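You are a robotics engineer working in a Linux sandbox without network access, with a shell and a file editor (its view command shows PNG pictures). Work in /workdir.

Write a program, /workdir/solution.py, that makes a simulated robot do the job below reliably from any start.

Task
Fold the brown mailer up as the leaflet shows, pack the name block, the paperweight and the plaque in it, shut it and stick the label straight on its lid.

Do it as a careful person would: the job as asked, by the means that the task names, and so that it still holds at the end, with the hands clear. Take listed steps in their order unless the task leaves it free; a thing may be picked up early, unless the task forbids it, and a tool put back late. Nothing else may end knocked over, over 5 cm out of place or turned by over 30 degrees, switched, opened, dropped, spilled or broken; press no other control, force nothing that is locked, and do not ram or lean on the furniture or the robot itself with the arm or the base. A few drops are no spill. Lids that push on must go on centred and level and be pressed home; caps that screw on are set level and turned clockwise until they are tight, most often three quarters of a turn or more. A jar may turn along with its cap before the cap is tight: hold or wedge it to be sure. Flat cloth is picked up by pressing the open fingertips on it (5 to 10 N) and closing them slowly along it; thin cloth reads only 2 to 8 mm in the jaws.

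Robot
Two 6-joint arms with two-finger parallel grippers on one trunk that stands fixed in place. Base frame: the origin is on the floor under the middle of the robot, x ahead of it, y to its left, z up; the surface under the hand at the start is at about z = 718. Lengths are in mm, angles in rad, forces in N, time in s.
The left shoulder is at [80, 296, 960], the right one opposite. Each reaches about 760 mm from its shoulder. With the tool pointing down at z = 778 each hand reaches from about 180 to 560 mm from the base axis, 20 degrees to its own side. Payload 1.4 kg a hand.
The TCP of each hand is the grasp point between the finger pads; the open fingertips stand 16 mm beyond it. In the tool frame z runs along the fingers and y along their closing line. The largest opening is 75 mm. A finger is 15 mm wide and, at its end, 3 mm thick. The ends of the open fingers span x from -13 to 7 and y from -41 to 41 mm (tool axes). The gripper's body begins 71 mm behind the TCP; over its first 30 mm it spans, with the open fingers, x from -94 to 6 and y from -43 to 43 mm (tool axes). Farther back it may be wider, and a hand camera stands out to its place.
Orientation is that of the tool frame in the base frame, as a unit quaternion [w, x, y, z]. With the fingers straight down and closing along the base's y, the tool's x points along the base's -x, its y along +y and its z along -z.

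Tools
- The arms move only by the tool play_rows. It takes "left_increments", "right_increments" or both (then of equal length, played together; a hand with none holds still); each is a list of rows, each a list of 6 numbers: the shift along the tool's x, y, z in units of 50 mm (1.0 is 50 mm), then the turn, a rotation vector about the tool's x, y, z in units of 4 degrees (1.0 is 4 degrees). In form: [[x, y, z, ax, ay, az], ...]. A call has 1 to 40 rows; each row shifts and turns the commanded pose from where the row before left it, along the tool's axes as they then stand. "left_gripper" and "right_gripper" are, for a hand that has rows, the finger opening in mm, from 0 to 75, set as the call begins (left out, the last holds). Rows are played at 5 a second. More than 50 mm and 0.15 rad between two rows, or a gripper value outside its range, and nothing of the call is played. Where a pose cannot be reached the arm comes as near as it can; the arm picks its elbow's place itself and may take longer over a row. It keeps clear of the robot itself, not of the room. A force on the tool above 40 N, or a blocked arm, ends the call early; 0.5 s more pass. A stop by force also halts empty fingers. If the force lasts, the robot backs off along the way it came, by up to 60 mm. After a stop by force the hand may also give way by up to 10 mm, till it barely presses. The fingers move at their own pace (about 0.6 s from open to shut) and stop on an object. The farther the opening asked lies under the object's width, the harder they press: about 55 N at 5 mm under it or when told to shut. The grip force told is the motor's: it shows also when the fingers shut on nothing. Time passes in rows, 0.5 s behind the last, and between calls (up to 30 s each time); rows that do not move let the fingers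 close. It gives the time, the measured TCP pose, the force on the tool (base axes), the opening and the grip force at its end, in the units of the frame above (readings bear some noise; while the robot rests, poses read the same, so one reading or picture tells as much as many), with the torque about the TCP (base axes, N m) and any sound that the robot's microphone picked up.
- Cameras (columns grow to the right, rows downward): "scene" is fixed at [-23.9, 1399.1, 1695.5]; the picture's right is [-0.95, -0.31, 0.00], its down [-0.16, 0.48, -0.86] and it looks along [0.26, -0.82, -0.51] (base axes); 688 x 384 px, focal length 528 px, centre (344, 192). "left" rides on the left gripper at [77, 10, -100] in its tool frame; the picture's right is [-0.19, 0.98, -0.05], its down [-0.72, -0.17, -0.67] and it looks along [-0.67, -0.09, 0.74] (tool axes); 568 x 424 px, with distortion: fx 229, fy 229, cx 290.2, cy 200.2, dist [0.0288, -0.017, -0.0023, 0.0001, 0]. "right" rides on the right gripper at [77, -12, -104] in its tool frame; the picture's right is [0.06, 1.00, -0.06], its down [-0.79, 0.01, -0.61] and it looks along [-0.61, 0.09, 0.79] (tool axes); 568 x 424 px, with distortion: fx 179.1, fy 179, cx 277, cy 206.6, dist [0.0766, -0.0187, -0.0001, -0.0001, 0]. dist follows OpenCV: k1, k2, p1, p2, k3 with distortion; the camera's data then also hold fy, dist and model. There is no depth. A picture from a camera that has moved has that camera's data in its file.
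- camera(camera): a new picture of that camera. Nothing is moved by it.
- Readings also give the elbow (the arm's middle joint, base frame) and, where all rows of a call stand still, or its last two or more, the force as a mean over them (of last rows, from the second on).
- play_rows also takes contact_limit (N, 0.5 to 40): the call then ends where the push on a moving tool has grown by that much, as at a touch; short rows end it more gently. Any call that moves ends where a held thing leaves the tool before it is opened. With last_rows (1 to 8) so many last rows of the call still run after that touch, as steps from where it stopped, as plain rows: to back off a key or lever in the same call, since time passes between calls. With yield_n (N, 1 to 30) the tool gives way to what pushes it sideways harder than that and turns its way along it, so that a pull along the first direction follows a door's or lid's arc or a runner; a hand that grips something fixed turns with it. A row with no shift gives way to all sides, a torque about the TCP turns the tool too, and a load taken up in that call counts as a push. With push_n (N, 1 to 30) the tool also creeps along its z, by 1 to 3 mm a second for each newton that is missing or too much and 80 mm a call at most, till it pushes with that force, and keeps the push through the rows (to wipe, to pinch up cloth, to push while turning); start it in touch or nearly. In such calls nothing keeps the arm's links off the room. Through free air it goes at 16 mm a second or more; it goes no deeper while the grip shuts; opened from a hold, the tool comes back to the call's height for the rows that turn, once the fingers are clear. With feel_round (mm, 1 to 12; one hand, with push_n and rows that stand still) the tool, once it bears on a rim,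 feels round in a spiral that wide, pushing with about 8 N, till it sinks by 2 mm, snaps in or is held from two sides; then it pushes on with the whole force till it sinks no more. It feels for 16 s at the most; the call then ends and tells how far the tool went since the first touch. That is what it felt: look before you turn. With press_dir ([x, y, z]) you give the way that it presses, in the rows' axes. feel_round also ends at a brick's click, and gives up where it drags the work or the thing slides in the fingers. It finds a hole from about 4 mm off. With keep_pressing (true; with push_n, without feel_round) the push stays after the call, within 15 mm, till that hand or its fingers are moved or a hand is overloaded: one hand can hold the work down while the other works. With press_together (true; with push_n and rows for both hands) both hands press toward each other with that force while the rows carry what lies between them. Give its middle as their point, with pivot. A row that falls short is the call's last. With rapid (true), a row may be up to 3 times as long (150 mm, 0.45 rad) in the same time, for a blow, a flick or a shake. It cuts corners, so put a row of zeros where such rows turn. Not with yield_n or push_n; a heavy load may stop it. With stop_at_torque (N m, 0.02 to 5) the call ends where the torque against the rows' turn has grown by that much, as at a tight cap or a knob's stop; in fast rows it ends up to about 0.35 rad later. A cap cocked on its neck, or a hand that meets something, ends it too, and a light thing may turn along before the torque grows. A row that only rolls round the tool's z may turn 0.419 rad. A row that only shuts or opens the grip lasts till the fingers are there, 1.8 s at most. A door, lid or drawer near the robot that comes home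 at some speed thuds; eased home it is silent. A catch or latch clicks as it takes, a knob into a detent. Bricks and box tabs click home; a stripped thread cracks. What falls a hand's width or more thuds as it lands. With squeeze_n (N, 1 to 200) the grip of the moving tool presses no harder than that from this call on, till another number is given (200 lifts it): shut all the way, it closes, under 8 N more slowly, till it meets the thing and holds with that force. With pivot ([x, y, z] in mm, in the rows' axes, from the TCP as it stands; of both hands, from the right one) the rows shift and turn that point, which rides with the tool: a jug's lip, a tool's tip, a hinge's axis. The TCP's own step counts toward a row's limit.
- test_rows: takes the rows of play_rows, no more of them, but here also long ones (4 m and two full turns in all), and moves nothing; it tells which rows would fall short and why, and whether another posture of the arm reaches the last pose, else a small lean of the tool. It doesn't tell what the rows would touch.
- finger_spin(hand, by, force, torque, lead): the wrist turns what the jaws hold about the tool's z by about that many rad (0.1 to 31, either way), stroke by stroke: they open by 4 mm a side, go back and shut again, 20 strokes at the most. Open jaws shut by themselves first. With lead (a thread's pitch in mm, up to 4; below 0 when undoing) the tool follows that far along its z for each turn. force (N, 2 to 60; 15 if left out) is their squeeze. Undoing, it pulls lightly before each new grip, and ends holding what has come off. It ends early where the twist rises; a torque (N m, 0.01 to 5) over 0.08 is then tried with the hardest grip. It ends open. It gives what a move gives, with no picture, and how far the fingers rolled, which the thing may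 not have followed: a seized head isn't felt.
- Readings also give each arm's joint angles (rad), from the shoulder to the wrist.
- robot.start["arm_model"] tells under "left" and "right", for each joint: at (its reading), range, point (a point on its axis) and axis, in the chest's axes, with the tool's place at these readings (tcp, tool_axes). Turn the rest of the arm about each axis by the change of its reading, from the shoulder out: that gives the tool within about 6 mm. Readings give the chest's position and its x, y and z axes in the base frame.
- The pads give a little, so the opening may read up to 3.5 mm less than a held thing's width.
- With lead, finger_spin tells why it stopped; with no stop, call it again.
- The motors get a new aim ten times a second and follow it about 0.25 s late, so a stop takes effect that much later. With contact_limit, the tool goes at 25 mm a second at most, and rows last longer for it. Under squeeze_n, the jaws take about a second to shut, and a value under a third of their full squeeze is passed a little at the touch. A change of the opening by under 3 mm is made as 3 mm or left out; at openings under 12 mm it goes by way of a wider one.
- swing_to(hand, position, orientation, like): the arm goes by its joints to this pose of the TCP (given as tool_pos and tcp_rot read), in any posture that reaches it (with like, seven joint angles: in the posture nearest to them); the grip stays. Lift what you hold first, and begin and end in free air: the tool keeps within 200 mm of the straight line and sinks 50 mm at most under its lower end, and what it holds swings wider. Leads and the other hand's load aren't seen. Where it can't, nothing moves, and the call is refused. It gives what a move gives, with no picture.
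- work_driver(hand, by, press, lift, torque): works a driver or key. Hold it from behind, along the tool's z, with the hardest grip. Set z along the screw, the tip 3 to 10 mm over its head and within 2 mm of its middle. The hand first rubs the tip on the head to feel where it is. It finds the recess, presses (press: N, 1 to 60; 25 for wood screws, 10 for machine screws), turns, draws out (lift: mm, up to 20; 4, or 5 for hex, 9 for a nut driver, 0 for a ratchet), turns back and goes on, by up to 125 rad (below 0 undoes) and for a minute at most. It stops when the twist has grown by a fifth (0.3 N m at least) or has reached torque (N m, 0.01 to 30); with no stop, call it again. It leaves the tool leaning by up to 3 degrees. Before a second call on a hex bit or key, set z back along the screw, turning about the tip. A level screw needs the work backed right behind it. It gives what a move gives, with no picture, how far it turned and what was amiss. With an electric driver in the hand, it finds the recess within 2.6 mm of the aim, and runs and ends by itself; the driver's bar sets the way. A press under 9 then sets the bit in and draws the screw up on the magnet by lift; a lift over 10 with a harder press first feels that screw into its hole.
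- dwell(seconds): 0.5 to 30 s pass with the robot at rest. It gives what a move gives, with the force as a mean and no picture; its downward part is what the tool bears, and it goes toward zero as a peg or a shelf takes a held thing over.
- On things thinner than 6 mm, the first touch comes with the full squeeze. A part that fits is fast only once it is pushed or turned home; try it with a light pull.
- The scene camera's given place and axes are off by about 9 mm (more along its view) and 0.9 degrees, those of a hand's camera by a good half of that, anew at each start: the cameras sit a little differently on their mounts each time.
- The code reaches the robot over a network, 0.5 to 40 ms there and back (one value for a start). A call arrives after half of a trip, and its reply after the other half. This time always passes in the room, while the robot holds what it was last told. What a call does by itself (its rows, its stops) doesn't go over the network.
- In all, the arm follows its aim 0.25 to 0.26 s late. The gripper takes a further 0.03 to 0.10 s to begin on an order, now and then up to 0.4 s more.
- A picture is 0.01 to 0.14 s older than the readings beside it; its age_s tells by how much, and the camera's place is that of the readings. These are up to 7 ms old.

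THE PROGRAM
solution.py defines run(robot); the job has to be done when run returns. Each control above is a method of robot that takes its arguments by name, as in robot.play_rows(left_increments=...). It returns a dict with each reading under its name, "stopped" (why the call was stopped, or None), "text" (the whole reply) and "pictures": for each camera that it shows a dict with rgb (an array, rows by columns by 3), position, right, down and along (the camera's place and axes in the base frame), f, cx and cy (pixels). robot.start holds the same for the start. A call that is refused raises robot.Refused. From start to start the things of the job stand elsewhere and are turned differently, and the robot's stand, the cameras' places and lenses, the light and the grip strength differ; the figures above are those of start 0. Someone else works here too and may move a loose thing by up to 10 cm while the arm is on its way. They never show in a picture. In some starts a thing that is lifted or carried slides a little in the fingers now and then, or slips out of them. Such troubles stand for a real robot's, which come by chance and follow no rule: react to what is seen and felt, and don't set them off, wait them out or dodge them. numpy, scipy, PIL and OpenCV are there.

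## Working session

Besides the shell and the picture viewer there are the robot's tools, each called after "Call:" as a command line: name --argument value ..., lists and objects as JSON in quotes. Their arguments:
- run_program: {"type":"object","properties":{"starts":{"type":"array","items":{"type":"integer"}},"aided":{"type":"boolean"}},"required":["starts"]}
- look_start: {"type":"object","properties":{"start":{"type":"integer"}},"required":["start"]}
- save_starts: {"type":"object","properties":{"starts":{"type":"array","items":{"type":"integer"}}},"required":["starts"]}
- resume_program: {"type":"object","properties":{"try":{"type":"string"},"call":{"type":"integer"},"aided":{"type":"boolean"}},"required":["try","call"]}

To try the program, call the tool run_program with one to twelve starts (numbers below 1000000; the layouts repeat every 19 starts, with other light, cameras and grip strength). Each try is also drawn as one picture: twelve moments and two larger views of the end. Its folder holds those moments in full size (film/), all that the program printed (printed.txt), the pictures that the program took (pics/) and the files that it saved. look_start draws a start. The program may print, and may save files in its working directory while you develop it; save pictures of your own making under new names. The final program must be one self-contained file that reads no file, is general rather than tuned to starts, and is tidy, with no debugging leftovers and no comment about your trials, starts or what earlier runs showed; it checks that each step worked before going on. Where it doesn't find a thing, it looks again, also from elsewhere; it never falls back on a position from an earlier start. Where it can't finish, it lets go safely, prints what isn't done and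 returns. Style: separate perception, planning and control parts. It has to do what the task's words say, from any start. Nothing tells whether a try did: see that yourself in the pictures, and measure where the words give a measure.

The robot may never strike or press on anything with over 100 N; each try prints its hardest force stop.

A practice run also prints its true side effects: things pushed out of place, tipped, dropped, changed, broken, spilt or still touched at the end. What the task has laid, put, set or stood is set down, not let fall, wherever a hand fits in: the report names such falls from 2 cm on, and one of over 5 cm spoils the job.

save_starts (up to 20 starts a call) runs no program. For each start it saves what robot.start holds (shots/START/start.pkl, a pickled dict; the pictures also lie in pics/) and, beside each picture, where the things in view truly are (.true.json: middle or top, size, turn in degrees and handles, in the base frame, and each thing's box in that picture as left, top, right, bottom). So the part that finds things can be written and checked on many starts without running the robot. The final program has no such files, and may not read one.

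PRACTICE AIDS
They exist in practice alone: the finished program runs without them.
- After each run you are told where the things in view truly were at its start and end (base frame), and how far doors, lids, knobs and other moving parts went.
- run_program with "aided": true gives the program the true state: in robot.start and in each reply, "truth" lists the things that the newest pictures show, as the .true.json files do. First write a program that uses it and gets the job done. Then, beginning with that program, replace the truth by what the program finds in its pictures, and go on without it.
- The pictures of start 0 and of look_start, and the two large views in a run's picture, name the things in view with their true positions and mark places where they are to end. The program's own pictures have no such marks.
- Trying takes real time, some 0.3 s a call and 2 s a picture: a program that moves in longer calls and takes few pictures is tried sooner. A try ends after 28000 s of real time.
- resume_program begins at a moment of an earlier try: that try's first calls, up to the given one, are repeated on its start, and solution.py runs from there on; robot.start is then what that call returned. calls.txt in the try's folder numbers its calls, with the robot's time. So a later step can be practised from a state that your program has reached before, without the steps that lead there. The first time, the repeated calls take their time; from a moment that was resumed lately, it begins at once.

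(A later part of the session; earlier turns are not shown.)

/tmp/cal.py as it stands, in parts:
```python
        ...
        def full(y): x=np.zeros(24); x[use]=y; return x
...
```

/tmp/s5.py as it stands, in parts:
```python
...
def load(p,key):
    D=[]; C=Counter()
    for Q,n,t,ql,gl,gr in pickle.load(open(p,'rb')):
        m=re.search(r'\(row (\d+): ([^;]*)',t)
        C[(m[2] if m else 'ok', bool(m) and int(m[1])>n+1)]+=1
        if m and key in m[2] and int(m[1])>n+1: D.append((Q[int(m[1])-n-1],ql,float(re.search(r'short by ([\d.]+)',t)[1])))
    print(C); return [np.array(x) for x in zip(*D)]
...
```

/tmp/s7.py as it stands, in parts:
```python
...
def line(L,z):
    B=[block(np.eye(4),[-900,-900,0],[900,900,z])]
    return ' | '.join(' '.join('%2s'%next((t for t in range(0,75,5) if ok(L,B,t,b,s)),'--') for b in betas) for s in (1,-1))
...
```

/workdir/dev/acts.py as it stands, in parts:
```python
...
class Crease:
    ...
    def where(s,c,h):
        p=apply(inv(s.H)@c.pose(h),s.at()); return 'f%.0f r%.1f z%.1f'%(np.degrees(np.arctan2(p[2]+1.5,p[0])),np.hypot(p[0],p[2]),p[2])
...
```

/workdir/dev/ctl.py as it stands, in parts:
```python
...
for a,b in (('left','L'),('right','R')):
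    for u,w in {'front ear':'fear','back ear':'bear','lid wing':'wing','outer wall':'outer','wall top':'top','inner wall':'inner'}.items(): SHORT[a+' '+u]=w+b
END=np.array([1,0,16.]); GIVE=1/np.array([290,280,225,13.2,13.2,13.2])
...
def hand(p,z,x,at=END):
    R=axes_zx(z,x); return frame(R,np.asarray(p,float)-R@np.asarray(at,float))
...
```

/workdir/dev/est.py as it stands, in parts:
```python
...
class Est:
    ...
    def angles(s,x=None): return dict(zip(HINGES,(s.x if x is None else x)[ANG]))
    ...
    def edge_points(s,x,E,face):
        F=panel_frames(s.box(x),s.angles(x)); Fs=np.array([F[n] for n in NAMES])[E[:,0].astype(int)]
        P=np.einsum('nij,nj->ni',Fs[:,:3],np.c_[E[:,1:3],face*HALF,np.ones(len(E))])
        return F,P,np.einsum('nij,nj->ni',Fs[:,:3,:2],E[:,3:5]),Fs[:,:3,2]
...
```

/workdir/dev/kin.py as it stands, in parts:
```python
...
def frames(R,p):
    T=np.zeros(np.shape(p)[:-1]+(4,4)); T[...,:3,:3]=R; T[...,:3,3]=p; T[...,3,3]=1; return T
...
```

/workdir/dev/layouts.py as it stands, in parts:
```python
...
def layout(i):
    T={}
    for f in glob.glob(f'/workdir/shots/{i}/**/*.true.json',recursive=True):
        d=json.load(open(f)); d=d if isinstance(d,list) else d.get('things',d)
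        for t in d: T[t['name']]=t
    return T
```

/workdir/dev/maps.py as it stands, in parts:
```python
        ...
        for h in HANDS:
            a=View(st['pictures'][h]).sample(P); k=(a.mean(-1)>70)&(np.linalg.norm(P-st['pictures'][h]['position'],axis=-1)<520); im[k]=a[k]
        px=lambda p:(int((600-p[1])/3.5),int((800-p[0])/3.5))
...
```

View /workdir/v/a.png

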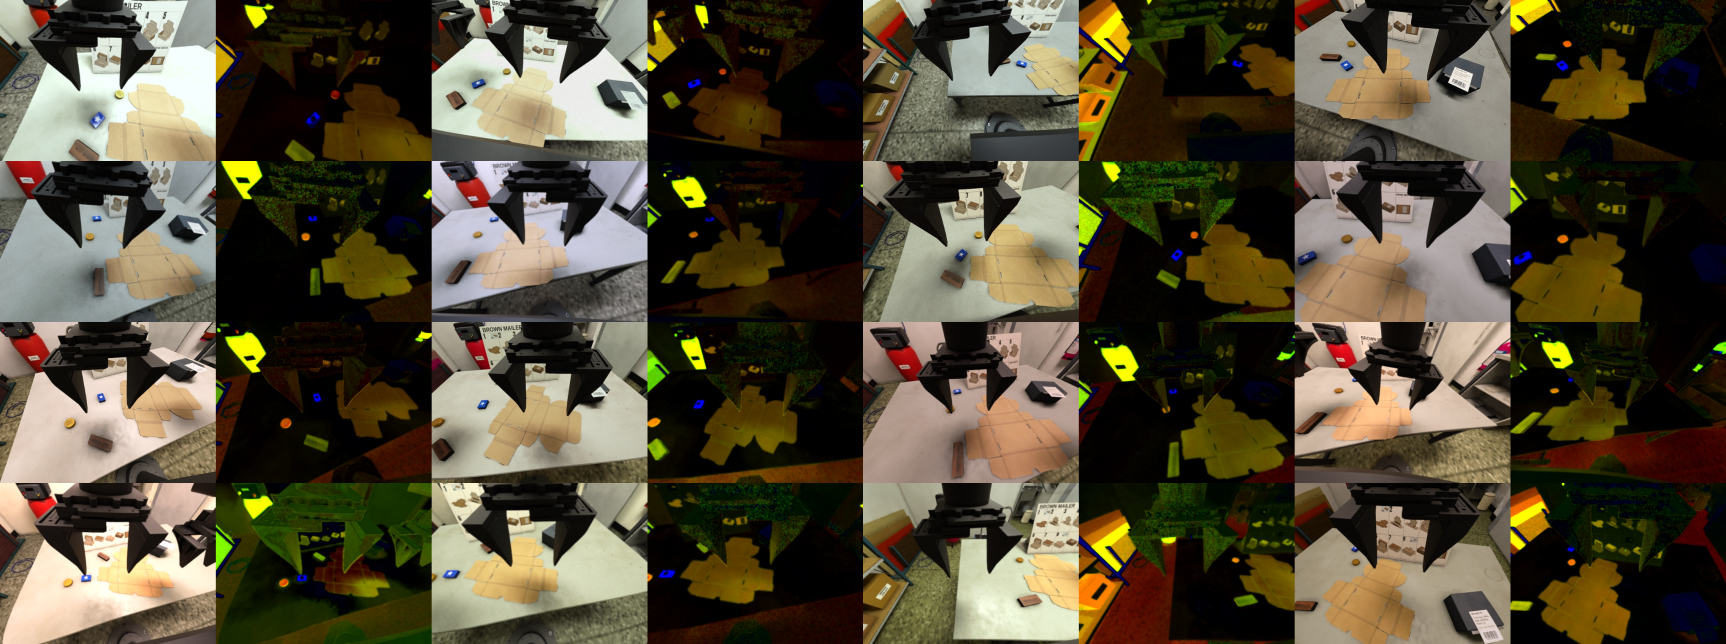

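```bash
mkdir -p /workdir/src && cd /workdir/src && cat > geometry.py <<'E'
from collections import Counter, namedtuple
from itertools import product

import cv2
import numpy as np
from scipy import ndimage, optimize, special
from scipy.spatial.transform import Rotation

# ======================================================================================================
# Geometry (mm, N; angles in degrees, but joint angles and rotation vectors in rad)
# ======================================================================================================

DEG = np.pi / 180
X, Y, Z = np.eye(3)


class Setback(Exception):
    """A step did not go as meant: the hands let go, and the job is looked at anew."""


def norm(v):
    return np.linalg.norm(v, axis=-1)


def unit(v):
    return np.asarray(v, float) / (norm(v)[..., None] + 1e-12)


def dot(a, b):
    return (a * b).sum(-1)


def wrap(degrees, period=360):
    return (degrees + period / 2) % period - period / 2


def grid(*axes):
    return np.stack(np.meshgrid(*axes, indexing='ij'), -1).astype(float)


def heading(azimuth):
    return np.array([np.cos(azimuth * DEG), np.sin(azimuth * DEG), 0])


def turn(axis, angle):
    """Rotation matrices about coordinate axis 0, 1 or 2."""
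    R = np.zeros(np.shape(angle) + (3, 3))
    i, j = (axis + 1) % 3, (axis + 2) % 3
    R[..., axis, axis] = 1
    R[..., i, i] = R[..., j, j] = np.cos(angle)
    R[..., j, i], R[..., i, j] = np.sin(angle), -np.sin(angle)
    return R


def rot(vector):
    return cv2.Rodrigues(np.asarray(vector, float))[0]


def rotvec(R):
    return Rotation.from_matrix(R).as_rotvec()


def axes(z, x):
    """The rotation with this z axis and its x axis as near to x as may be."""
    y = unit(np.cross(z, x))
    return np.column_stack([np.cross(y, unit(z)), y, unit(z)])


def frame(R, p=(0, 0, 0)):
    T = np.zeros(np.broadcast_shapes(np.shape(R)[:-2], np.shape(p)[:-1]) + (4, 4))
    T[..., :3, :3], T[..., :3, 3], T[..., 3, 3] = R, p, 1
    return T


def shift(x, y, z):
    return frame(np.eye(3), (x, y, z))


def level(place, height):
    """Level frames from places (x, y, yaw)."""
    place = np.asarray(place, float)
    return frame(turn(2, place[..., 2] * DEG), place * [1, 1, 0] + height * Z)


def place_of(T):
    return np.array([T[0, 3], T[1, 3], np.arctan2(T[1, 0], T[0, 0]) / DEG])


def about(point, axis, degrees):
    R = rot(unit(axis) * degrees * DEG)
    return frame(R, point - R @ point)


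def inv(T):
    return frame(T[:3, :3].T, -T[:3, :3].T @ T[:3, 3])


def apply(T, points):
    """Points in one frame, or a list of points in each of many frames."""
    origin = T[:3, 3] if T.ndim == 2 else T[..., None, :3, 3]
    return np.asarray(points, float) @ np.swapaxes(T[..., :3, :3], -1, -2) + origin


def nudged(T, twist):
    return frame(rot(twist[3:]) @ T[:3, :3], T[:3, 3] + twist[:3])


def blend(A, B, share):
    return nudged(A, share * np.r_[B[:3, 3] - A[:3, 3], rotvec(B[:3, :3] @ A[:3, :3].T)])


def solid(T, low, high):
    """A cuboid, as the frame of its middle and its half sizes."""
    return T @ shift(*np.add(low, high) / 2), np.subtract(high, low) / 2


def clearance(centres, radii, solids):
    """The least distance between sets of balls and some cuboids."""
    least = np.full(centres.shape[:-2], 1e3)
    for T, half in solids:
        out = abs((centres - T[:3, 3]) @ T[:3, :3]) - half
        least = np.minimum(least, (norm(np.maximum(out, 0)) + np.minimum(out.max(-1), 0) - radii).min(-1))
    return least


def apart(first, second):
    """The least distance between two sets of balls."""
    (a, a_radii), (b, b_radii) = first, second
    square = dot(a, a)[..., :, None] + dot(b, b)[..., None, :] - 2 * a @ np.swapaxes(b, -1, -2)
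    return (np.sqrt(np.maximum(square, 0)) - a_radii[:, None] - b_radii).min((-1, -2))
E
cat > arm.py <<'E'
from geometry import *

# ======================================================================================================
# Model of the robot
# ======================================================================================================

HANDS = ('left', 'right')
SIDE = {'left': 1, 'right': -1}
OTHER = {'left': 'right', 'right': 'left'}
SHOULDER = {hand: np.array([60, 300 * SIDE[hand], 960.]) for hand in HANDS}
LIMITS = np.array([[-2.5, -1.535, .28, -1.535, -1.535, -2.059], [2.5, 2.059, 3.05, 1.535, 1.535, 2.059]])
UPPER_ARM, FOREARM, CRANK, WRIST = 264, np.hypot(60, 245), np.arctan2(60, 245), 74
WRIST_TO_TCP = np.array([44, 0, 166.3])
JOINT_LEVER = np.array([450, 450, 350, 250, 200, 130.])
JOINT_STIFFNESS = np.array([290, 280, 225, 13.2, 13.2, 13.2]) * 1e3
JOINT_LAG = np.array([.002, .002, .002, .009, .009, .009])
FINGER_BALLS = np.array([(1, 1.5, 10, 6), (-6, 2, -4, 11), (-4, 5, -24, 11), (-26, 5, -26, 12),
                         (-8, 10, -50, 15), (-40, 10, -52, 17), (-74, 10, -58, 18)])
HAND_BALLS = np.array([(x, y, -88, 31) for x in (-21, -67) for y in (-20, 20)]
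                      + [(-44, 0, -125, 36), (-44, 0, -166, 36), (35, 0, -111, 16), (82, 0, -110, 24)])
TRUNK = [solid(np.eye(4), (-200, -432, 790), (160, 432, 862)),
         solid(np.eye(4), (0, -360, 860), (120, -240, 1000)),
         solid(np.eye(4), (0, 240, 860), (120, 360, 1000))]


def fingertip(offset=0):
    """A point of the fingers' ends, this far along their closing line."""
    return np.array([1, offset, 16.])


def leaning(toward, by, camera):
    """A tool that points down with its camera toward one azimuth, then leans its wrist toward another."""
    return rot(by * DEG * heading(toward + 90)) @ axes(-Z, heading(camera))


def tool_at(point, R, offset=0):
    return frame(R, point - R @ fingertip(offset))


def forward(hand, q):
    """Tool frames, joint places and joint axes for joint angles."""
    base = turn(2, q[..., 0])
    places = [SHOULDER[hand] + reach * base[..., 0] for reach in (0, 20)]
    for length, pitch in ((UPPER_ARM, q[..., 1]), (FOREARM, q[..., 1] + q[..., 2] - CRANK),
                          (WRIST, q[..., 1:4].sum(-1))):
        link = base @ turn(1, pitch)
        places.append(places[-1] + length * link[..., 2])
    R = link @ turn(0, q[..., 4]) @ turn(2, q[..., 5])
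    return (frame(R, places[-1] + R @ WRIST_TO_TCP), np.stack(places + places[-1:], -2),
            np.stack([base[..., 2]] + 3 * [base[..., 1]] + [link[..., 0], R[..., 2]], -2))


def inverse(hand, T):
    """Joint angles for tool frames, and how far they stay from the limits (below 0: out of reach)."""
    wrist = T[..., :3, 3] - T[..., :3, :3] @ WRIST_TO_TCP - SHOULDER[hand]
    azimuth = np.arctan2(wrist[..., 1], wrist[..., 0])
    R = turn(2, -azimuth) @ T[..., :3, :3]
    pitch = np.arctan2(R[..., 0, 2], R[..., 2, 2]) % (2 * np.pi)
    out, up = norm(wrist[..., :2]) - 20 - WRIST * np.sin(pitch), wrist[..., 2] - WRIST * np.cos(pitch)
    stretch = (out ** 2 + up ** 2 - UPPER_ARM ** 2 - FOREARM ** 2) / (2 * UPPER_ARM * FOREARM)
    bend = np.arccos(np.clip(stretch, -1, 1))
    rise = np.arctan2(out, up) - np.arctan2(FOREARM * np.sin(bend), UPPER_ARM + FOREARM * np.cos(bend))
    q = np.stack([azimuth, rise, bend + CRANK, pitch - rise - bend - CRANK,
                  -np.arcsin(np.clip(R[..., 1, 2], -1, 1)), np.arctan2(R[..., 1, 0], R[..., 1, 1])], -1)
    return q, np.minimum(np.minimum(q - LIMITS[0], LIMITS[1] - q).min(-1), 2 * (.99 - stretch))


def loaded(hand, q, force):
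    """The joint angles to ask for, so that the soft arm rests at q and its fingertips exert the force."""
    T, places, joint_axes = forward(hand, q)
    tip = T[..., :3, :3] @ fingertip() + T[..., :3, 3]
    return q + dot(np.cross(joint_axes, tip[..., None, :] - places), force[..., None, :]) / JOINT_STIFFNESS


def balls(hand, q, gap):
    """Centres and radii of balls that cover the fingers, the hand and the forearm."""
    T, places, joint_axes = forward(hand, q)
    finger = FINGER_BALLS + [0, gap / 2, 0, 0]
    tool = np.vstack([finger, finger * [1, -1, 1, 1], HAND_BALLS])
    elbow, knuckle, wrist = (places[..., i, :] for i in (2, 3, 4))
    arm = [wrist - 66 * joint_axes[..., 4, :], (wrist + knuckle) / 2 - 34 * joint_axes[..., 4, :]]
    arm += [knuckle + share * (elbow - knuckle) for share in (0, .25, .5, .75, 1)]
    return (np.concatenate([apply(T, tool[:, :3]), np.stack(arm, -2)], -2),
            np.r_[tool[:, 3], 37, 28, 48, 36, 36, 45, 55])


class Reading:
    """What the motors of one arm tell."""

    def __init__(self, reply, hand):
        w, *xyz = reply[hand + '_tcp_rot']
        self.hand = hand
        self.pose = frame(Rotation.from_quat([*xyz, w]).as_matrix(), reply[hand + '_tool_pos'])
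        self.joints = inverse(hand, self.pose)[0]
        self.gap = reply[hand + '_finger_gap']
        self.force = np.array(reply[hand + '_ft_force'])
E
cat > mailer.py <<'E'
from arm import *

# ======================================================================================================
# Model of the mailer: origin in the middle of its floor, x to its right, y toward its lid
# ======================================================================================================

HALF_CARD = 1.5
Panel = namedtuple('Panel', 'parent hinge outward outline')


def cut_panels():
    def mirrored(outline):
        return [(-x, y) for x, y in outline[::-1]]

    middle = {
        'floor': (None, 0, [(88, -53.5), (88, 53.5)]),
        'front': ('floor', -53.5, [(4, -97), (8, -99.5), (10.5, -103.5), (11, -107.5), (85, -107.5),
                                   (85, -53.5)]),
        'back': ('floor', 53.5, [(85, 53.5), (85, 108.5), (77, 108.5)]),
        'lid': ('back', 108.5, [(77, 108.5), (77, 204), (77, 212), (72.5, 212)]),
        'tuck': ('lid', 212, [(72.5, 212), (71.7, 240), (69, 249.7), (62.2, 257), (52, 260.5)])}
    ear = [(85, 56.5), (130, 56.5), (133.5, 59.5), (133.5, 90.6), (109, 104), (85, 106)]
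    sides = {
        'front ear': ('front', 85, [(x, -y) for x, y in ear[::-1]]),
        'back ear': ('back', 85, ear),
        'wing': ('lid', 77, [(77, 110), (84, 112), (96, 119.3), (108, 130.7), (122.3, 154.5), (122.3, 189),
                             (77, 205)]),
        'outer': ('floor', 88, [(88, -54.5), (143, -54.5), (143, -50.5), (143, 50.5), (143, 54.5),
                                (88, 54.5)]),
        'top': ('outer', 143, [(143, -50.5), (150, -50.5), (150, 50.5), (143, 50.5)]),
        'inner': ('top', 150, [(150, -50.5), (202, -47.5), (202, -36), (204.5, -34), (204.5, -20), (202, -18),
                               (202, 18), (204.5, 20), (204.5, 34), (202, 36), (202, 47.5), (150, 50.5)])}
    panels = {name: Panel(parent, y * Y, np.sign(y) * Y, np.array(half + mirrored(half)))
              for name, (parent, y, half) in middle.items()}
    for (side, sign), (name, (parent, x, outline)) in product((('right ', 1), ('left ', -1)), sides.items()):
        panels[side + name] = Panel(side + parent if parent in sides else parent, sign * x * X, sign * X,
                                    np.array(outline if sign > 0 else mirrored(outline), float))
    return panels


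PANELS = cut_panels()
NAMES = list(PANELS)
HINGES = NAMES[1:]
SLOTS = [np.array([(78.5, 16), (78.5, 38), (83.5, 38), (83.5, 16)])[::i * j] * (i, j)
         for i, j in product((1, -1), repeat=2)]


def draw_blank():
    sheet = np.zeros((800, 880), np.uint8)
    for number, panel in enumerate(PANELS.values()):
        cv2.fillPoly(sheet, [np.round((panel.outline + [220, 120]) * 2).astype(np.int32)], number + 1)
    return sheet.astype(int) - 1


BLANK = draw_blank()


def panel_at(points):
    """The number of the panel at points of the flat blank, or -1."""
    cell = np.clip(np.round((points[..., :2] + [220, 120]) * 2), 0, [879, 799]).astype(int)
    return BLANK[cell[..., 1], cell[..., 0]]


def hangs_on(name, hinge):
    return name is not None and (name == hinge or hangs_on(PANELS[name].parent, hinge))


def panel_frame(name, angles):
    """Takes a panel's points from the flat blank to where the folds put them."""
    panel = PANELS[name]
    if panel.parent is None:
        return np.eye(4)
    fold = about(panel.hinge, (panel.outward[1], -panel.outward[0], 0), angles.get(name, 0))
    return panel_frame(panel.parent, angles) @ fold


def panel_frames(box, angles):
    return box @ np.array([panel_frame(name, angles) for name in NAMES])


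def folded(frames, numbers, points):
    return np.einsum('nij,nj->ni', frames[numbers, :3, :3], points) + frames[numbers, :3, 3]


def panel_solids(box, angles):
    return [solid(T, np.r_[panel.outline.min(0), -HALF_CARD], np.r_[panel.outline.max(0), HALF_CARD])
            for T, panel in zip(panel_frames(box, angles), PANELS.values())]


def sample_edges(step=5):
    """Points along the panels' borders: panel, place, outward normal, and the panel beyond (or -1)."""
    samples = []
    for number, panel in enumerate(PANELS.values()):
        for outline in [panel.outline] + ([] if panel.parent else SLOTS):
            corners = np.c_[outline, np.zeros(len(outline))]
            for a, b in zip(corners, np.roll(corners, -1, 0)):
                count = max(1, int(norm(b - a) / step - 1)) if norm(b - a) >= 7 else 0
                samples += [(number, (a + b) / 2 + unit(b - a) * step * (i - (count - 1) / 2),
                             np.cross(unit(b - a), Z)) for i in range(count)]
    numbers, points, normals = map(np.array, zip(*samples))
    return numbers, points, normals, panel_at(points + normals)


def sample_faces(step=12):
    points = grid(np.arange(-198, 200, step), np.arange(-102, 260, step), [0]).reshape(-1, 3)
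    points = points[panel_at(points) >= 0]
    return panel_at(points), points


EDGE_PANEL, EDGE_POINT, EDGE_NORMAL, EDGE_BEYOND = sample_edges()
FACE_PANEL, FACE_POINT = sample_faces()
MOVED_BY = np.array([[hangs_on(name, hinge) for hinge in HINGES] for name in NAMES])


def swap_sides(angles):
    """The folds of the mailer's mirror image."""
    def twin(name):
        side, _, part = name.partition(' ')
        return f'{OTHER[side]} {part}' if part else name

    return {twin(name): angle for name, angle in angles.items()}
E
python -c "
from mailer import *
import time
print(len(EDGE_PANEL),len(FACE_PANEL),HINGES); t=time.time()
for i in range(100): panel_frames(np.eye(4),{'front':3})
print((time.time()-t)*10,'ms')
"; ls ../runs/0[4-7]*/obs/* | wc -l
```

```text
932 690 ['front', 'back', 'lid', 'tuck', 'right front ear', 'right back ear', 'right wing', 'right outer', 'right top', 'right inner', 'left front ear', 'left back ear', 'left wing', 'left outer', 'left top', 'left inner']
0.48923730850219727 ms
93
```

```bash
cd /workdir/src && cat > sight.py <<'E'
from mailer import *

# ======================================================================================================
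# Perception: single pictures
# ======================================================================================================


def linear(rgb):
    """Undoes, roughly, the way in which the cameras compress bright colours."""
    return -np.log(1 - (np.clip(rgb, 0, 255) + 6) / 296)


def warmth(tone):
    return tone[..., 0] - tone[..., 2]


def is_card(tone):
    return (warmth(tone) > np.interp(tone[..., 0], [-1.5, -.5], [.6, .36])) & (tone[..., 0] > -2.8)


def is_dark(tone):
    return (tone.mean(-1) < -1.3) & ~is_card(tone)


class View:
    """A hand camera's picture; a colour's tone is its logarithm relative to the table's colour."""

    def __init__(self, picture, reading):
        self.reading, self.hand = reading, reading.hand
        self.rgb = np.asarray(picture['rgb'], np.float32)
        self.focal = np.array([picture['f'], picture.get('fy', picture['f'])])
        self.centre = np.array([picture['cx'], picture['cy']])
        self.distortion = np.array(picture.get('dist', np.zeros(5)), float)
        R = Rotation.from_matrix(np.column_stack([picture[k] for k in ('right', 'down', 'along')]))
        self.mount = inv(reading.pose) @ frame(R.as_matrix(), picture['position'])
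        smooth = cv2.GaussianBlur(self.rgb, (0, 0), .8)
        self.white = linear(np.median(smooth[smooth[..., 2] >= np.percentile(smooth[..., 2], 88)], 0))
        self.tone = self.tone_of(smooth)
        self.card = np.where(is_card(self.tone), 1, np.where(is_dark(self.tone), 0, -1)).astype(np.float32)

    def tone_of(self, rgb):
        return np.log(linear(rgb) / self.white)

    def project(self, camera, points):
        local = apply(inv(camera), points)
        x, y = (local[..., i] / np.maximum(local[..., 2], 1e-3) for i in (0, 1))
        k1, k2, p1, p2, k3 = self.distortion
        r2 = np.minimum(x * x + y * y, 3.2)
        radial = 1 + r2 * (k1 + r2 * (k2 + r2 * k3))
        bent = np.stack([x * radial + 2 * p1 * x * y + p2 * (r2 + 2 * x * x),
                         y * radial + 2 * p2 * x * y + p1 * (r2 + 2 * y * y)], -1)
        return np.where(r2[..., None] < 3.2, bent * self.focal + self.centre, -1e3)

    def contains(self, pixels, border=6):
        return ((pixels > border) & (pixels < np.array(self.rgb.shape[1::-1]) - 1 - border)).all(-1)


def sample(image, pixels, outside=0):
    """An image's values at a two-dimensional array of places (column, row)."""
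    return cv2.remap(image, pixels.astype(np.float32), None, cv2.INTER_LINEAR, borderValue=(outside,) * 3)


def find_edges(view, pixels, normals, widths, reach, half=4):
    """Seeks along each normal for a face, a darker cut side of the given width, and a background.

    Gives the offsets tried, the misfit at each, and the tones on the near and the far side."""
    steps = np.arange(-reach - half, reach + half + .01, .5)
    line = pixels[:, None] + normals[:, None] * (steps[:, None] + widths[:, None, None] / 2)
    along = (normals[:, ::-1] * [-1, 1])[:, None]
    profile = np.mean([sample(view.rgb, line + k * along) for k in (-1, 0, 1)], 0)
    x = np.linspace(-half, half, 4 * half + 1) + widths[:, None] / 2
    face, beyond = special.ndtr(-x), special.ndtr(x - widths[:, None])
    basis = np.stack([face + .4 * (1 - face - beyond), beyond], 1)
    windows = np.lib.stride_tricks.sliding_window_view(profile, 4 * half + 1, 1)
    colours = windows @ np.linalg.pinv(basis)[:, None]
    misfit = (((windows - colours @ basis[:, None]) ** 2).mean((2, 3)) + 2) / (windows.var(3).mean(2) + 2)
    return steps[2 * half:-2 * half], misfit, view.tone_of(colours[..., 0]), view.tone_of(colours[..., 1])


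def best_edges(offsets, misfit, allowed):
    """The offset of the best allowed edge on each line, and whether it is a clear one."""
    best = np.where(allowed, misfit, 9).argmin(1)
    lines, inner = np.arange(len(best)), np.clip(best, 1, len(offsets) - 2)
    before, here, after = (misfit[lines, inner + k] for k in (-1, 0, 1))
    between = np.clip(.5 * (before - after) / np.maximum(before - 2 * here + after, 1e-9), -1, 1)
    return offsets[inner] + between / 2, (best == inner) & allowed[lines, best] & (here < .3)


def find_fingertip(view, mount, side):
    """The pixel of a finger's end, where it stands out against a bright ground."""
    sheet = grid([5], np.arange(-22, 22, .25) + side * (view.reading.gap / 2 + 1), np.arange(-12, 36, .25))
    sheet = sheet[0].swapaxes(0, 1)
    grey = cv2.GaussianBlur(sample(view.rgb, view.project(mount, sheet)).mean(-1), (0, 0), 1)
    dark = np.percentile(grey[:40], 5)
    ground = cv2.morphologyEx(cv2.GaussianBlur(grey, (0, 0), 3), cv2.MORPH_CLOSE, np.ones((1, 101)))
    parts = ndimage.label(grey < (dark + ground) / 2)[0]
    if np.percentile(ground[60:], 10) < dark + 45 or not parts[20].any():
        return None
    finger = parts == np.bincount(parts[20][parts[20] > 0]).argmax()
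    end = np.flatnonzero(finger.sum(1) >= 3).max(initial=0)
    if not 40 < end < len(grey) - 8 or not 8 < finger[end - 12].sum() < 36:
        return None
    rows = np.arange(end - 20, end - 3)
    middle = np.polyfit(rows, [sheet[row, finger[row], 1].mean() for row in rows], 1)
    return view.project(mount, np.array([5, np.polyval(middle, end), sheet[end, 0, 2]]))


def card_depth(frames, eye, points, own):
    """Where the rays to the points first meet another panel, as a share of the way (9: nowhere)."""
    to_panels = np.linalg.inv(frames)
    start = apply(to_panels, [eye])
    rays = apply(to_panels, points) - start
    share = -start[..., 2] / (rays[..., 2] + 1e-9)
    numbers = np.arange(len(NAMES))[:, None]
    hits = (share > 0) & (panel_at(start + rays * share[..., None]) == numbers) & (numbers != own)
    return np.where(hits, share, 9).min(0)
E
cat > belief.py <<'E'
from sight import *

# ======================================================================================================
# Perception: the errors of the arms, the mailer's place and its folds, in one Kalman filter
# ======================================================================================================

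# For each arm: 6 joint offsets, 4 sags, shift and turn of its base, shift and turn of its camera.
ARM_MEAN = np.r_[np.zeros(6), .03, .15, .4, .6, np.zeros(12)]
ARM_SPREAD = np.r_[.7, 1, 1, 1.7, 1.7, 1.7, .05, .1, .2, .3, 5, 5, 5, .8, 1, .5, 4.5, 4.5, 5.5, .6, .6, .6]
JITTER_SPREAD = np.r_[.35, .35, .35, .12, .12, .12]
ARM = {'left': np.arange(16), 'right': np.arange(22, 38)}
MOUNT = {'left': np.arange(16, 22), 'right': np.arange(38, 44)}
BOX, FOLDS, JITTER, STATES = np.arange(44, 50), np.arange(50, 66), np.arange(66, 72), 72
PLACE = BOX[[0, 1, 5]]
TWIST_UNITS = np.array([1, 1, 1, DEG, DEG, DEG])
LINK_WEIGHTS = 9.8e-3 * np.array([1.3, 1, .4, .35, .7])
TABLE_HEIGHT = 720


def error_twists(hand, q):
    """How each error of an arm moves its tool."""
    T, places, joint_axes = forward(hand, q)
    masses = np.array([places[1:3].mean(0), places[2:4].mean(0), *places[4:], apply(T, [-44, 0, -110])])
    sag = [np.cross(LINK_WEIGHTS[j - 1:] @ (masses[j - 1:] - places[j]), -Z) @ joint_axes[j]
           for j in range(1, 5)]
    joints = np.c_[np.cross(joint_axes, T[:3, 3] - places), joint_axes] * DEG
    base = np.c_[np.cross(np.eye(3), T[:3, 3] - places[0]), np.eye(3)] * DEG
    return np.vstack([joints, joints[1:5] * np.c_[sag], np.eye(3, 6), base])


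Outline = namedtuple('Outline', 'panel point pixel normal width on_card')


def outline(view, camera, frames):
    """The mailer's edges as a camera should see them."""
    eye = camera[:3, 3]
    cut = EDGE_BEYOND < 0
    panel, point, normal = EDGE_PANEL[cut], EDGE_POINT[cut], EDGE_NORMAL[cut]
    facing = np.sign(dot(eye - folded(frames, panel, point), frames[panel, :3, 2]))[:, None] * Z
    point = point + HALF_CARD * facing
    pixel, ahead, beyond, below = (view.project(camera, folded(frames, panel, point + offset))
                                   for offset in (0, np.cross(Z, normal), normal, -2 * HALF_CARD * facing))
    across = unit(ahead - pixel)[:, ::-1] * [1, -1]
    across *= np.sign(dot(beyond - pixel, across))[:, None]
    depth = np.min([card_depth(frames, eye, folded(frames, panel, point + out * normal), panel)
                    for out in (4, 7)], 0)
    shown = view.contains(pixel) & (depth > 1.02)
    width = np.maximum(dot(below - pixel, across), 0)
    return Outline(*(a[shown] for a in (panel, point, pixel, across, width, depth < 9)))


class Belief:
    def __init__(self):
        self.state = np.r_[ARM_MEAN, ARM_MEAN, 0, 0, TABLE_HEIGHT, np.zeros(25)]
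        self.covariance = np.diag(np.r_[ARM_SPREAD, ARM_SPREAD, 50, 50, 8, .01, .01, 20, [.01] * 22] ** 2)

    def reset(self, which, value, spread):
        self.state[which] = value
        self.covariance[which, :] = self.covariance[:, which] = 0
        self.covariance[which, which] = np.square(spread)

    def doubt(self, which, spread):
        self.covariance[which, which] += np.square(spread)

    @property
    def box(self):
        x, y, z, roll, pitch, yaw = self.state[BOX]
        return frame(rot([roll * DEG, pitch * DEG, 0]) @ turn(2, yaw * DEG), (x, y, z))

    @property
    def angles(self):
        return dict(zip(HINGES, self.state[FOLDS]))

    @property
    def table(self):
        return self.state[BOX[2]] - HALF_CARD

    def tool(self, reading):
        """Where the tool truly is."""
        return nudged(reading.pose, self.state[ARM[reading.hand]] @ error_twists(reading.hand, reading.joints))

    def joints_for(self, hand, T):
        """The joint readings at which the tool truly is at T."""
        q = inverse(hand, T)[0]
        for _ in range(2):
            q = inverse(hand, nudged(T, -self.state[ARM[hand]] @ error_twists(hand, q)))[0]
        return q

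    def mount(self, view):
        return nudged(view.mount, self.state[MOUNT[view.hand]] * TWIST_UNITS)

    def camera(self, view):
        return nudged(self.tool(view.reading), self.state[JITTER] * TWIST_UNITS) @ self.mount(view)

    def see_fingertips(self, view):
        for side in (-1, 1):
            pixel = find_fingertip(view, self.mount(view), side)
            if pixel is None:
                continue
            tip = np.array([5.1, side * (view.reading.gap / 2 + 1.7), 15.7])
            expected = view.project(self.mount(view), tip)
            H = np.zeros((2, STATES))
            H[:, MOUNT[view.hand]] = np.transpose([view.project(nudged(self.mount(view), step), tip) - expected
                                                   for step in np.diag(TWIST_UNITS) / 10]) * 10
            weight = np.linalg.inv(H @ self.covariance @ H.T + .25 * np.eye(2))
            if (pixel - expected) @ weight @ (pixel - expected) < 20:
                gain = self.covariance @ H.T @ weight
                self.state += gain @ (pixel - expected)
                self.covariance -= gain @ H @ self.covariance

    def sensitivity(self, view, frames, panels, points, slopes):
        """How the state moves points of the mailer in a picture, given their slopes in px/mm."""
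        tool, eye = self.tool(view.reading), self.camera(view)[:3, 3]
        H = np.zeros((len(points), STATES))
        by_tool = -np.c_[slopes, np.cross(points - tool[:3, 3], slopes)]
        H[:, ARM[view.hand]] = by_tool @ error_twists(view.hand, view.reading.joints).T
        H[:, MOUNT[view.hand]] = -np.c_[slopes @ tool[:3, :3],
                                        np.cross(points - eye, slopes) @ tool[:3, :3] * DEG]
        H[:, JITTER] = by_tool * TWIST_UNITS
        H[:, BOX] = np.c_[slopes, np.cross(points - self.box[:3, 3], slopes) * DEG]
        for i, (hinge, T) in enumerate(zip(HINGES, frames[1:])):
            levers = np.cross(points - apply(T, PANELS[hinge].hinge), slopes)
            H[:, FOLDS[i]] = MOVED_BY[panels, i] * (levers @ T[:3, :3] @ np.cross(PANELS[hinge].outward, Z)) * DEG
        return H

    def see_mailer(self, view, guess=None, reaches=(12, 6, 3, 3), least=25):
        """Fits the state to the mailer's edges in a picture. Gives the number of edges that agree."""
        self.reset(JITTER, 0, JITTER_SPREAD)
        prior, certainty = self.state.copy(), np.linalg.inv(self.covariance)
        if guess is not None:
            self.state[PLACE] = guess
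        agreeing = 0
        for reach in reaches:
            edges = outline(view, self.camera(view), panel_frames(self.box, self.angles))
            agreeing = 0
            if len(edges.panel) < least:
                break
            offsets, misfit, near, far = find_edges(view, edges.pixel, edges.normal, edges.width, reach)
            allowed = (warmth(near) - warmth(far) > .2) & ~is_dark(near) & ~is_dark(far) & ~edges.on_card[:, None]
            offset, found = best_edges(offsets, misfit, allowed & (far.mean(-1) > near.mean(-1) - .9))
            if found.sum() < least:
                break
            panels, points, normals = edges.panel[found], edges.point[found], edges.normal[found]
            targets = edges.pixel[found] + normals * offset[found, None]
            for scale in np.maximum(.7, reach * .5 * .7 ** np.arange(6)):
                camera, frames = self.camera(view), panel_frames(self.box, self.angles)
                world = folded(frames, panels, points)
                pixels = view.project(camera, world)
                errors = dot(pixels - targets, normals)
                slopes = np.transpose([dot(view.project(camera, world + axis / 10) - pixels, normals) * 10
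                                       for axis in (X, Y, Z)])
                H = self.sensitivity(view, frames, panels, world, slopes)
                weighted = H.T / (.6 * (1 + (errors / scale) ** 2)) ** 2
                information = certainty + weighted @ H
                self.state -= np.linalg.solve(information, weighted @ errors + certainty @ (self.state - prior))
            agreeing = int((abs(errors) < 1).sum()) if (abs(errors) < 1).mean() > .6 else 0
        if agreeing < least:
            self.state = prior
            return 0
        self.covariance = np.linalg.inv(information)
        self.reset(JITTER, 0, JITTER_SPREAD)
        return agreeing

    def seek_mailer(self, view, places):
        """The one of these places (x, y, yaw) at which the mailer's shape suits the picture best."""
        camera, frames = self.camera(view), panel_frames(np.eye(4), self.angles)
        panels = EDGE_PANEL[EDGE_BEYOND < 0][::3]
        beside = folded(frames, panels, (EDGE_POINT + 16 * EDGE_NORMAL)[EDGE_BEYOND < 0][::3])
        beside = beside[card_depth(frames, apply(inv(self.box), camera[:3, 3]), beside, panels) == 9]
        on = folded(frames, FACE_PANEL, FACE_POINT)[::7]
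        card = cv2.GaussianBlur(view.card, (0, 0), 3)

        def share(points, some):
            return sample(card, view.project(camera, apply(level(some, self.box[2, 3]), points))).mean(1)

        places = places.reshape(-1, 3)
        scores = np.concatenate([share(on, some) - share(beside, some) / 2
                                 for some in np.array_split(places, len(places) // 2000 + 1)])
        return places[scores.argmax()], scores.max()

    def refind_mailer(self, view, reach, swing):
        best = self.state[PLACE]
        for span, turning in ((reach, swing), (reach / 4, swing / 3)):
            steps = np.linspace(-span, span, 11)
            best, _ = self.seek_mailer(view, best + grid(steps, steps, np.linspace(-turning, turning, 7)))
        return self.see_mailer(view, best)

    def discover_mailer(self, views):
        """Finds the flat blank anywhere on the table."""
        places = grid(np.arange(160, 660, 25), np.arange(-400, 401, 25), np.arange(-180, 180, 10))
        found = [(*self.seek_mailer(view, places), view) for view in views]
        for place, _, view in sorted(found, key=lambda entry: -entry[1]):
            self.reset(PLACE, place, (60, 60, 20))
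            if self.refind_mailer(view, 30, 9) > 90:
                return view
        return None
E
mkdir -p /workdir/tools && cat > /workdir/tools/viz.py <<'E'
import sys,pickle,glob,time,json; sys.path.insert(0,'/workdir/src')
from belief import *
np.set_printoptions(precision=1,suppress=True,linewidth=200)
def layout(i):
    T={}
    for f in glob.glob(f'/workdir/shots/{i}/**/*.true.json',recursive=True):
        d=json.load(open(f)); d=d if isinstance(d,list) else d.get('things',d)
        for t in d: T[t['name']]=t
    return T
def draw(b,v,k=1.,text='',all=False):
    im=cv2.resize(v.rgb.astype(np.uint8),None,fx=k,fy=k,interpolation=cv2.INTER_CUBIC)
    e=outline(v,b.camera(v),panel_frames(b.box,b.angles))
    for p,o in zip(e.pixel,e.on_card): 
        x,y=np.round((p+.5)*k-.5).astype(int); im[y:y+2,x:x+2]=(255,0,0) if o else (0,0,255)
    im=np.ascontiguousarray(im[::-1,::-1]); cv2.putText(im,text,(3,16),0,.55,(255,0,0),2); return im
def sheet(ims,cols,name='a'):
    h=max(i.shape[0] for i in ims); w=max(i.shape[1] for i in ims); rows=-(-len(ims)//cols); o=np.zeros((rows*h,cols*w,3),np.uint8)
    for k,i in enumerate(ims): o[k//cols*h:k//cols*h+i.shape[0],k%cols*w:k%cols*w+i.shape[1]]=i
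    cv2.imwrite(f'/workdir/v/{name}.png',o[...,::-1])
E
cat > /tmp/t1.py <<'E'
import sys; sys.path.insert(0,'/workdir/tools')
from viz import *
for s in range(38):
    st=pickle.load(open(f'/workdir/shots/{s}/start.pkl','rb')); m=layout(s)['brown mailer']; t=time.time()
    b=Belief(); V=[View(st['pictures'][h],Reading(st,h)) for h in HANDS]
    for v in V: b.see_fingertips(v)
    f=b.discover_mailer(V); n=[b.refind_mailer(v,50,9) for v in V if v is not f]
    e=b.state[PLACE]-[*m['centre'][:2],m['yaw']]; e[2]=wrap(e[2]); print(s,f and f.hand[0],n,e.round(),round(b.box[2,3]-m['centre'][2]),end=' | ' if s%3<2 else '\n')
print(time.time()-t)
E
python /tmp/t1.py
```

```text
0 r [164] [ 6. -2.  1.] 2 | 1 r [123] [-1. -1.  1.] 1 | 2 l [173] [10.  2. -1.] 0
3 l [178] [10.  3.  1.] -3 | 4 l [175] [8. 1. 2.] -1 | 5 r [174] [ 5. -2. -1.] -1
6 r [106] [-0. -1.  0.] -2 | 7 l [153] [ 3. -4. -1.] 1 | 8 r [164] [-5.  4.  2.] -4
9 r [0] [ 5. -6. -4.] 2 | 10 r [184] [-2. -0. -0.] -2 | 11 r [0] [ 5. -1. -1.] 5
12 l [179] [ 0. -3. -0.] -2 | 13 r [125] [-1.  3. -1.] -4 | 14 r [179] [3. 5. 3.] 0
15 r [178] [-4.  0. -0.] -5 | 16 r [132] [-13.   4.   0.] -4 | 17 l [100] [3. 3. 1.] -2
18 r [158] [ 1. -2.  1.] 2 | 19 r [165] [ 4. -0.  1.] 1 | 20 l [147] [-4. -2.  1.] 0
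21 l [184] [ 7.  0. -1.] 2 | 22 r [66] [10.  1.  1.] -2 | 23 l [170] [ 8. -2.  2.] -2
24 r [176] [ 4. -6. -1.] -1 | 25 r [99] [-1. -0.  0.] -2 | 26 l [169] [-3. -6. -2.] 0
27 r [118] [-4.  4.  2.] -5 | 28 l [148] [-4.  0. -1.] -1 | 29 r [194] [ 2. -2. -0.] -2
30 r [116] [ 2. -1. -1.] 3 | 31 l [171] [-1. -2. -0.] -2 | 32 r [117] [-2.  3. -1.] -4
33 r [169] [3. 8. 3.] 0 | 34 r [176] [-1. -1.  0.] -5 | 35 r [93] [-17.   5.  -0.] -4
36 r [108] [ 6. -1.  1.] -3 | 37 r [145] [ 2. -0.  1.] 3 | 0.6826961040496826
```

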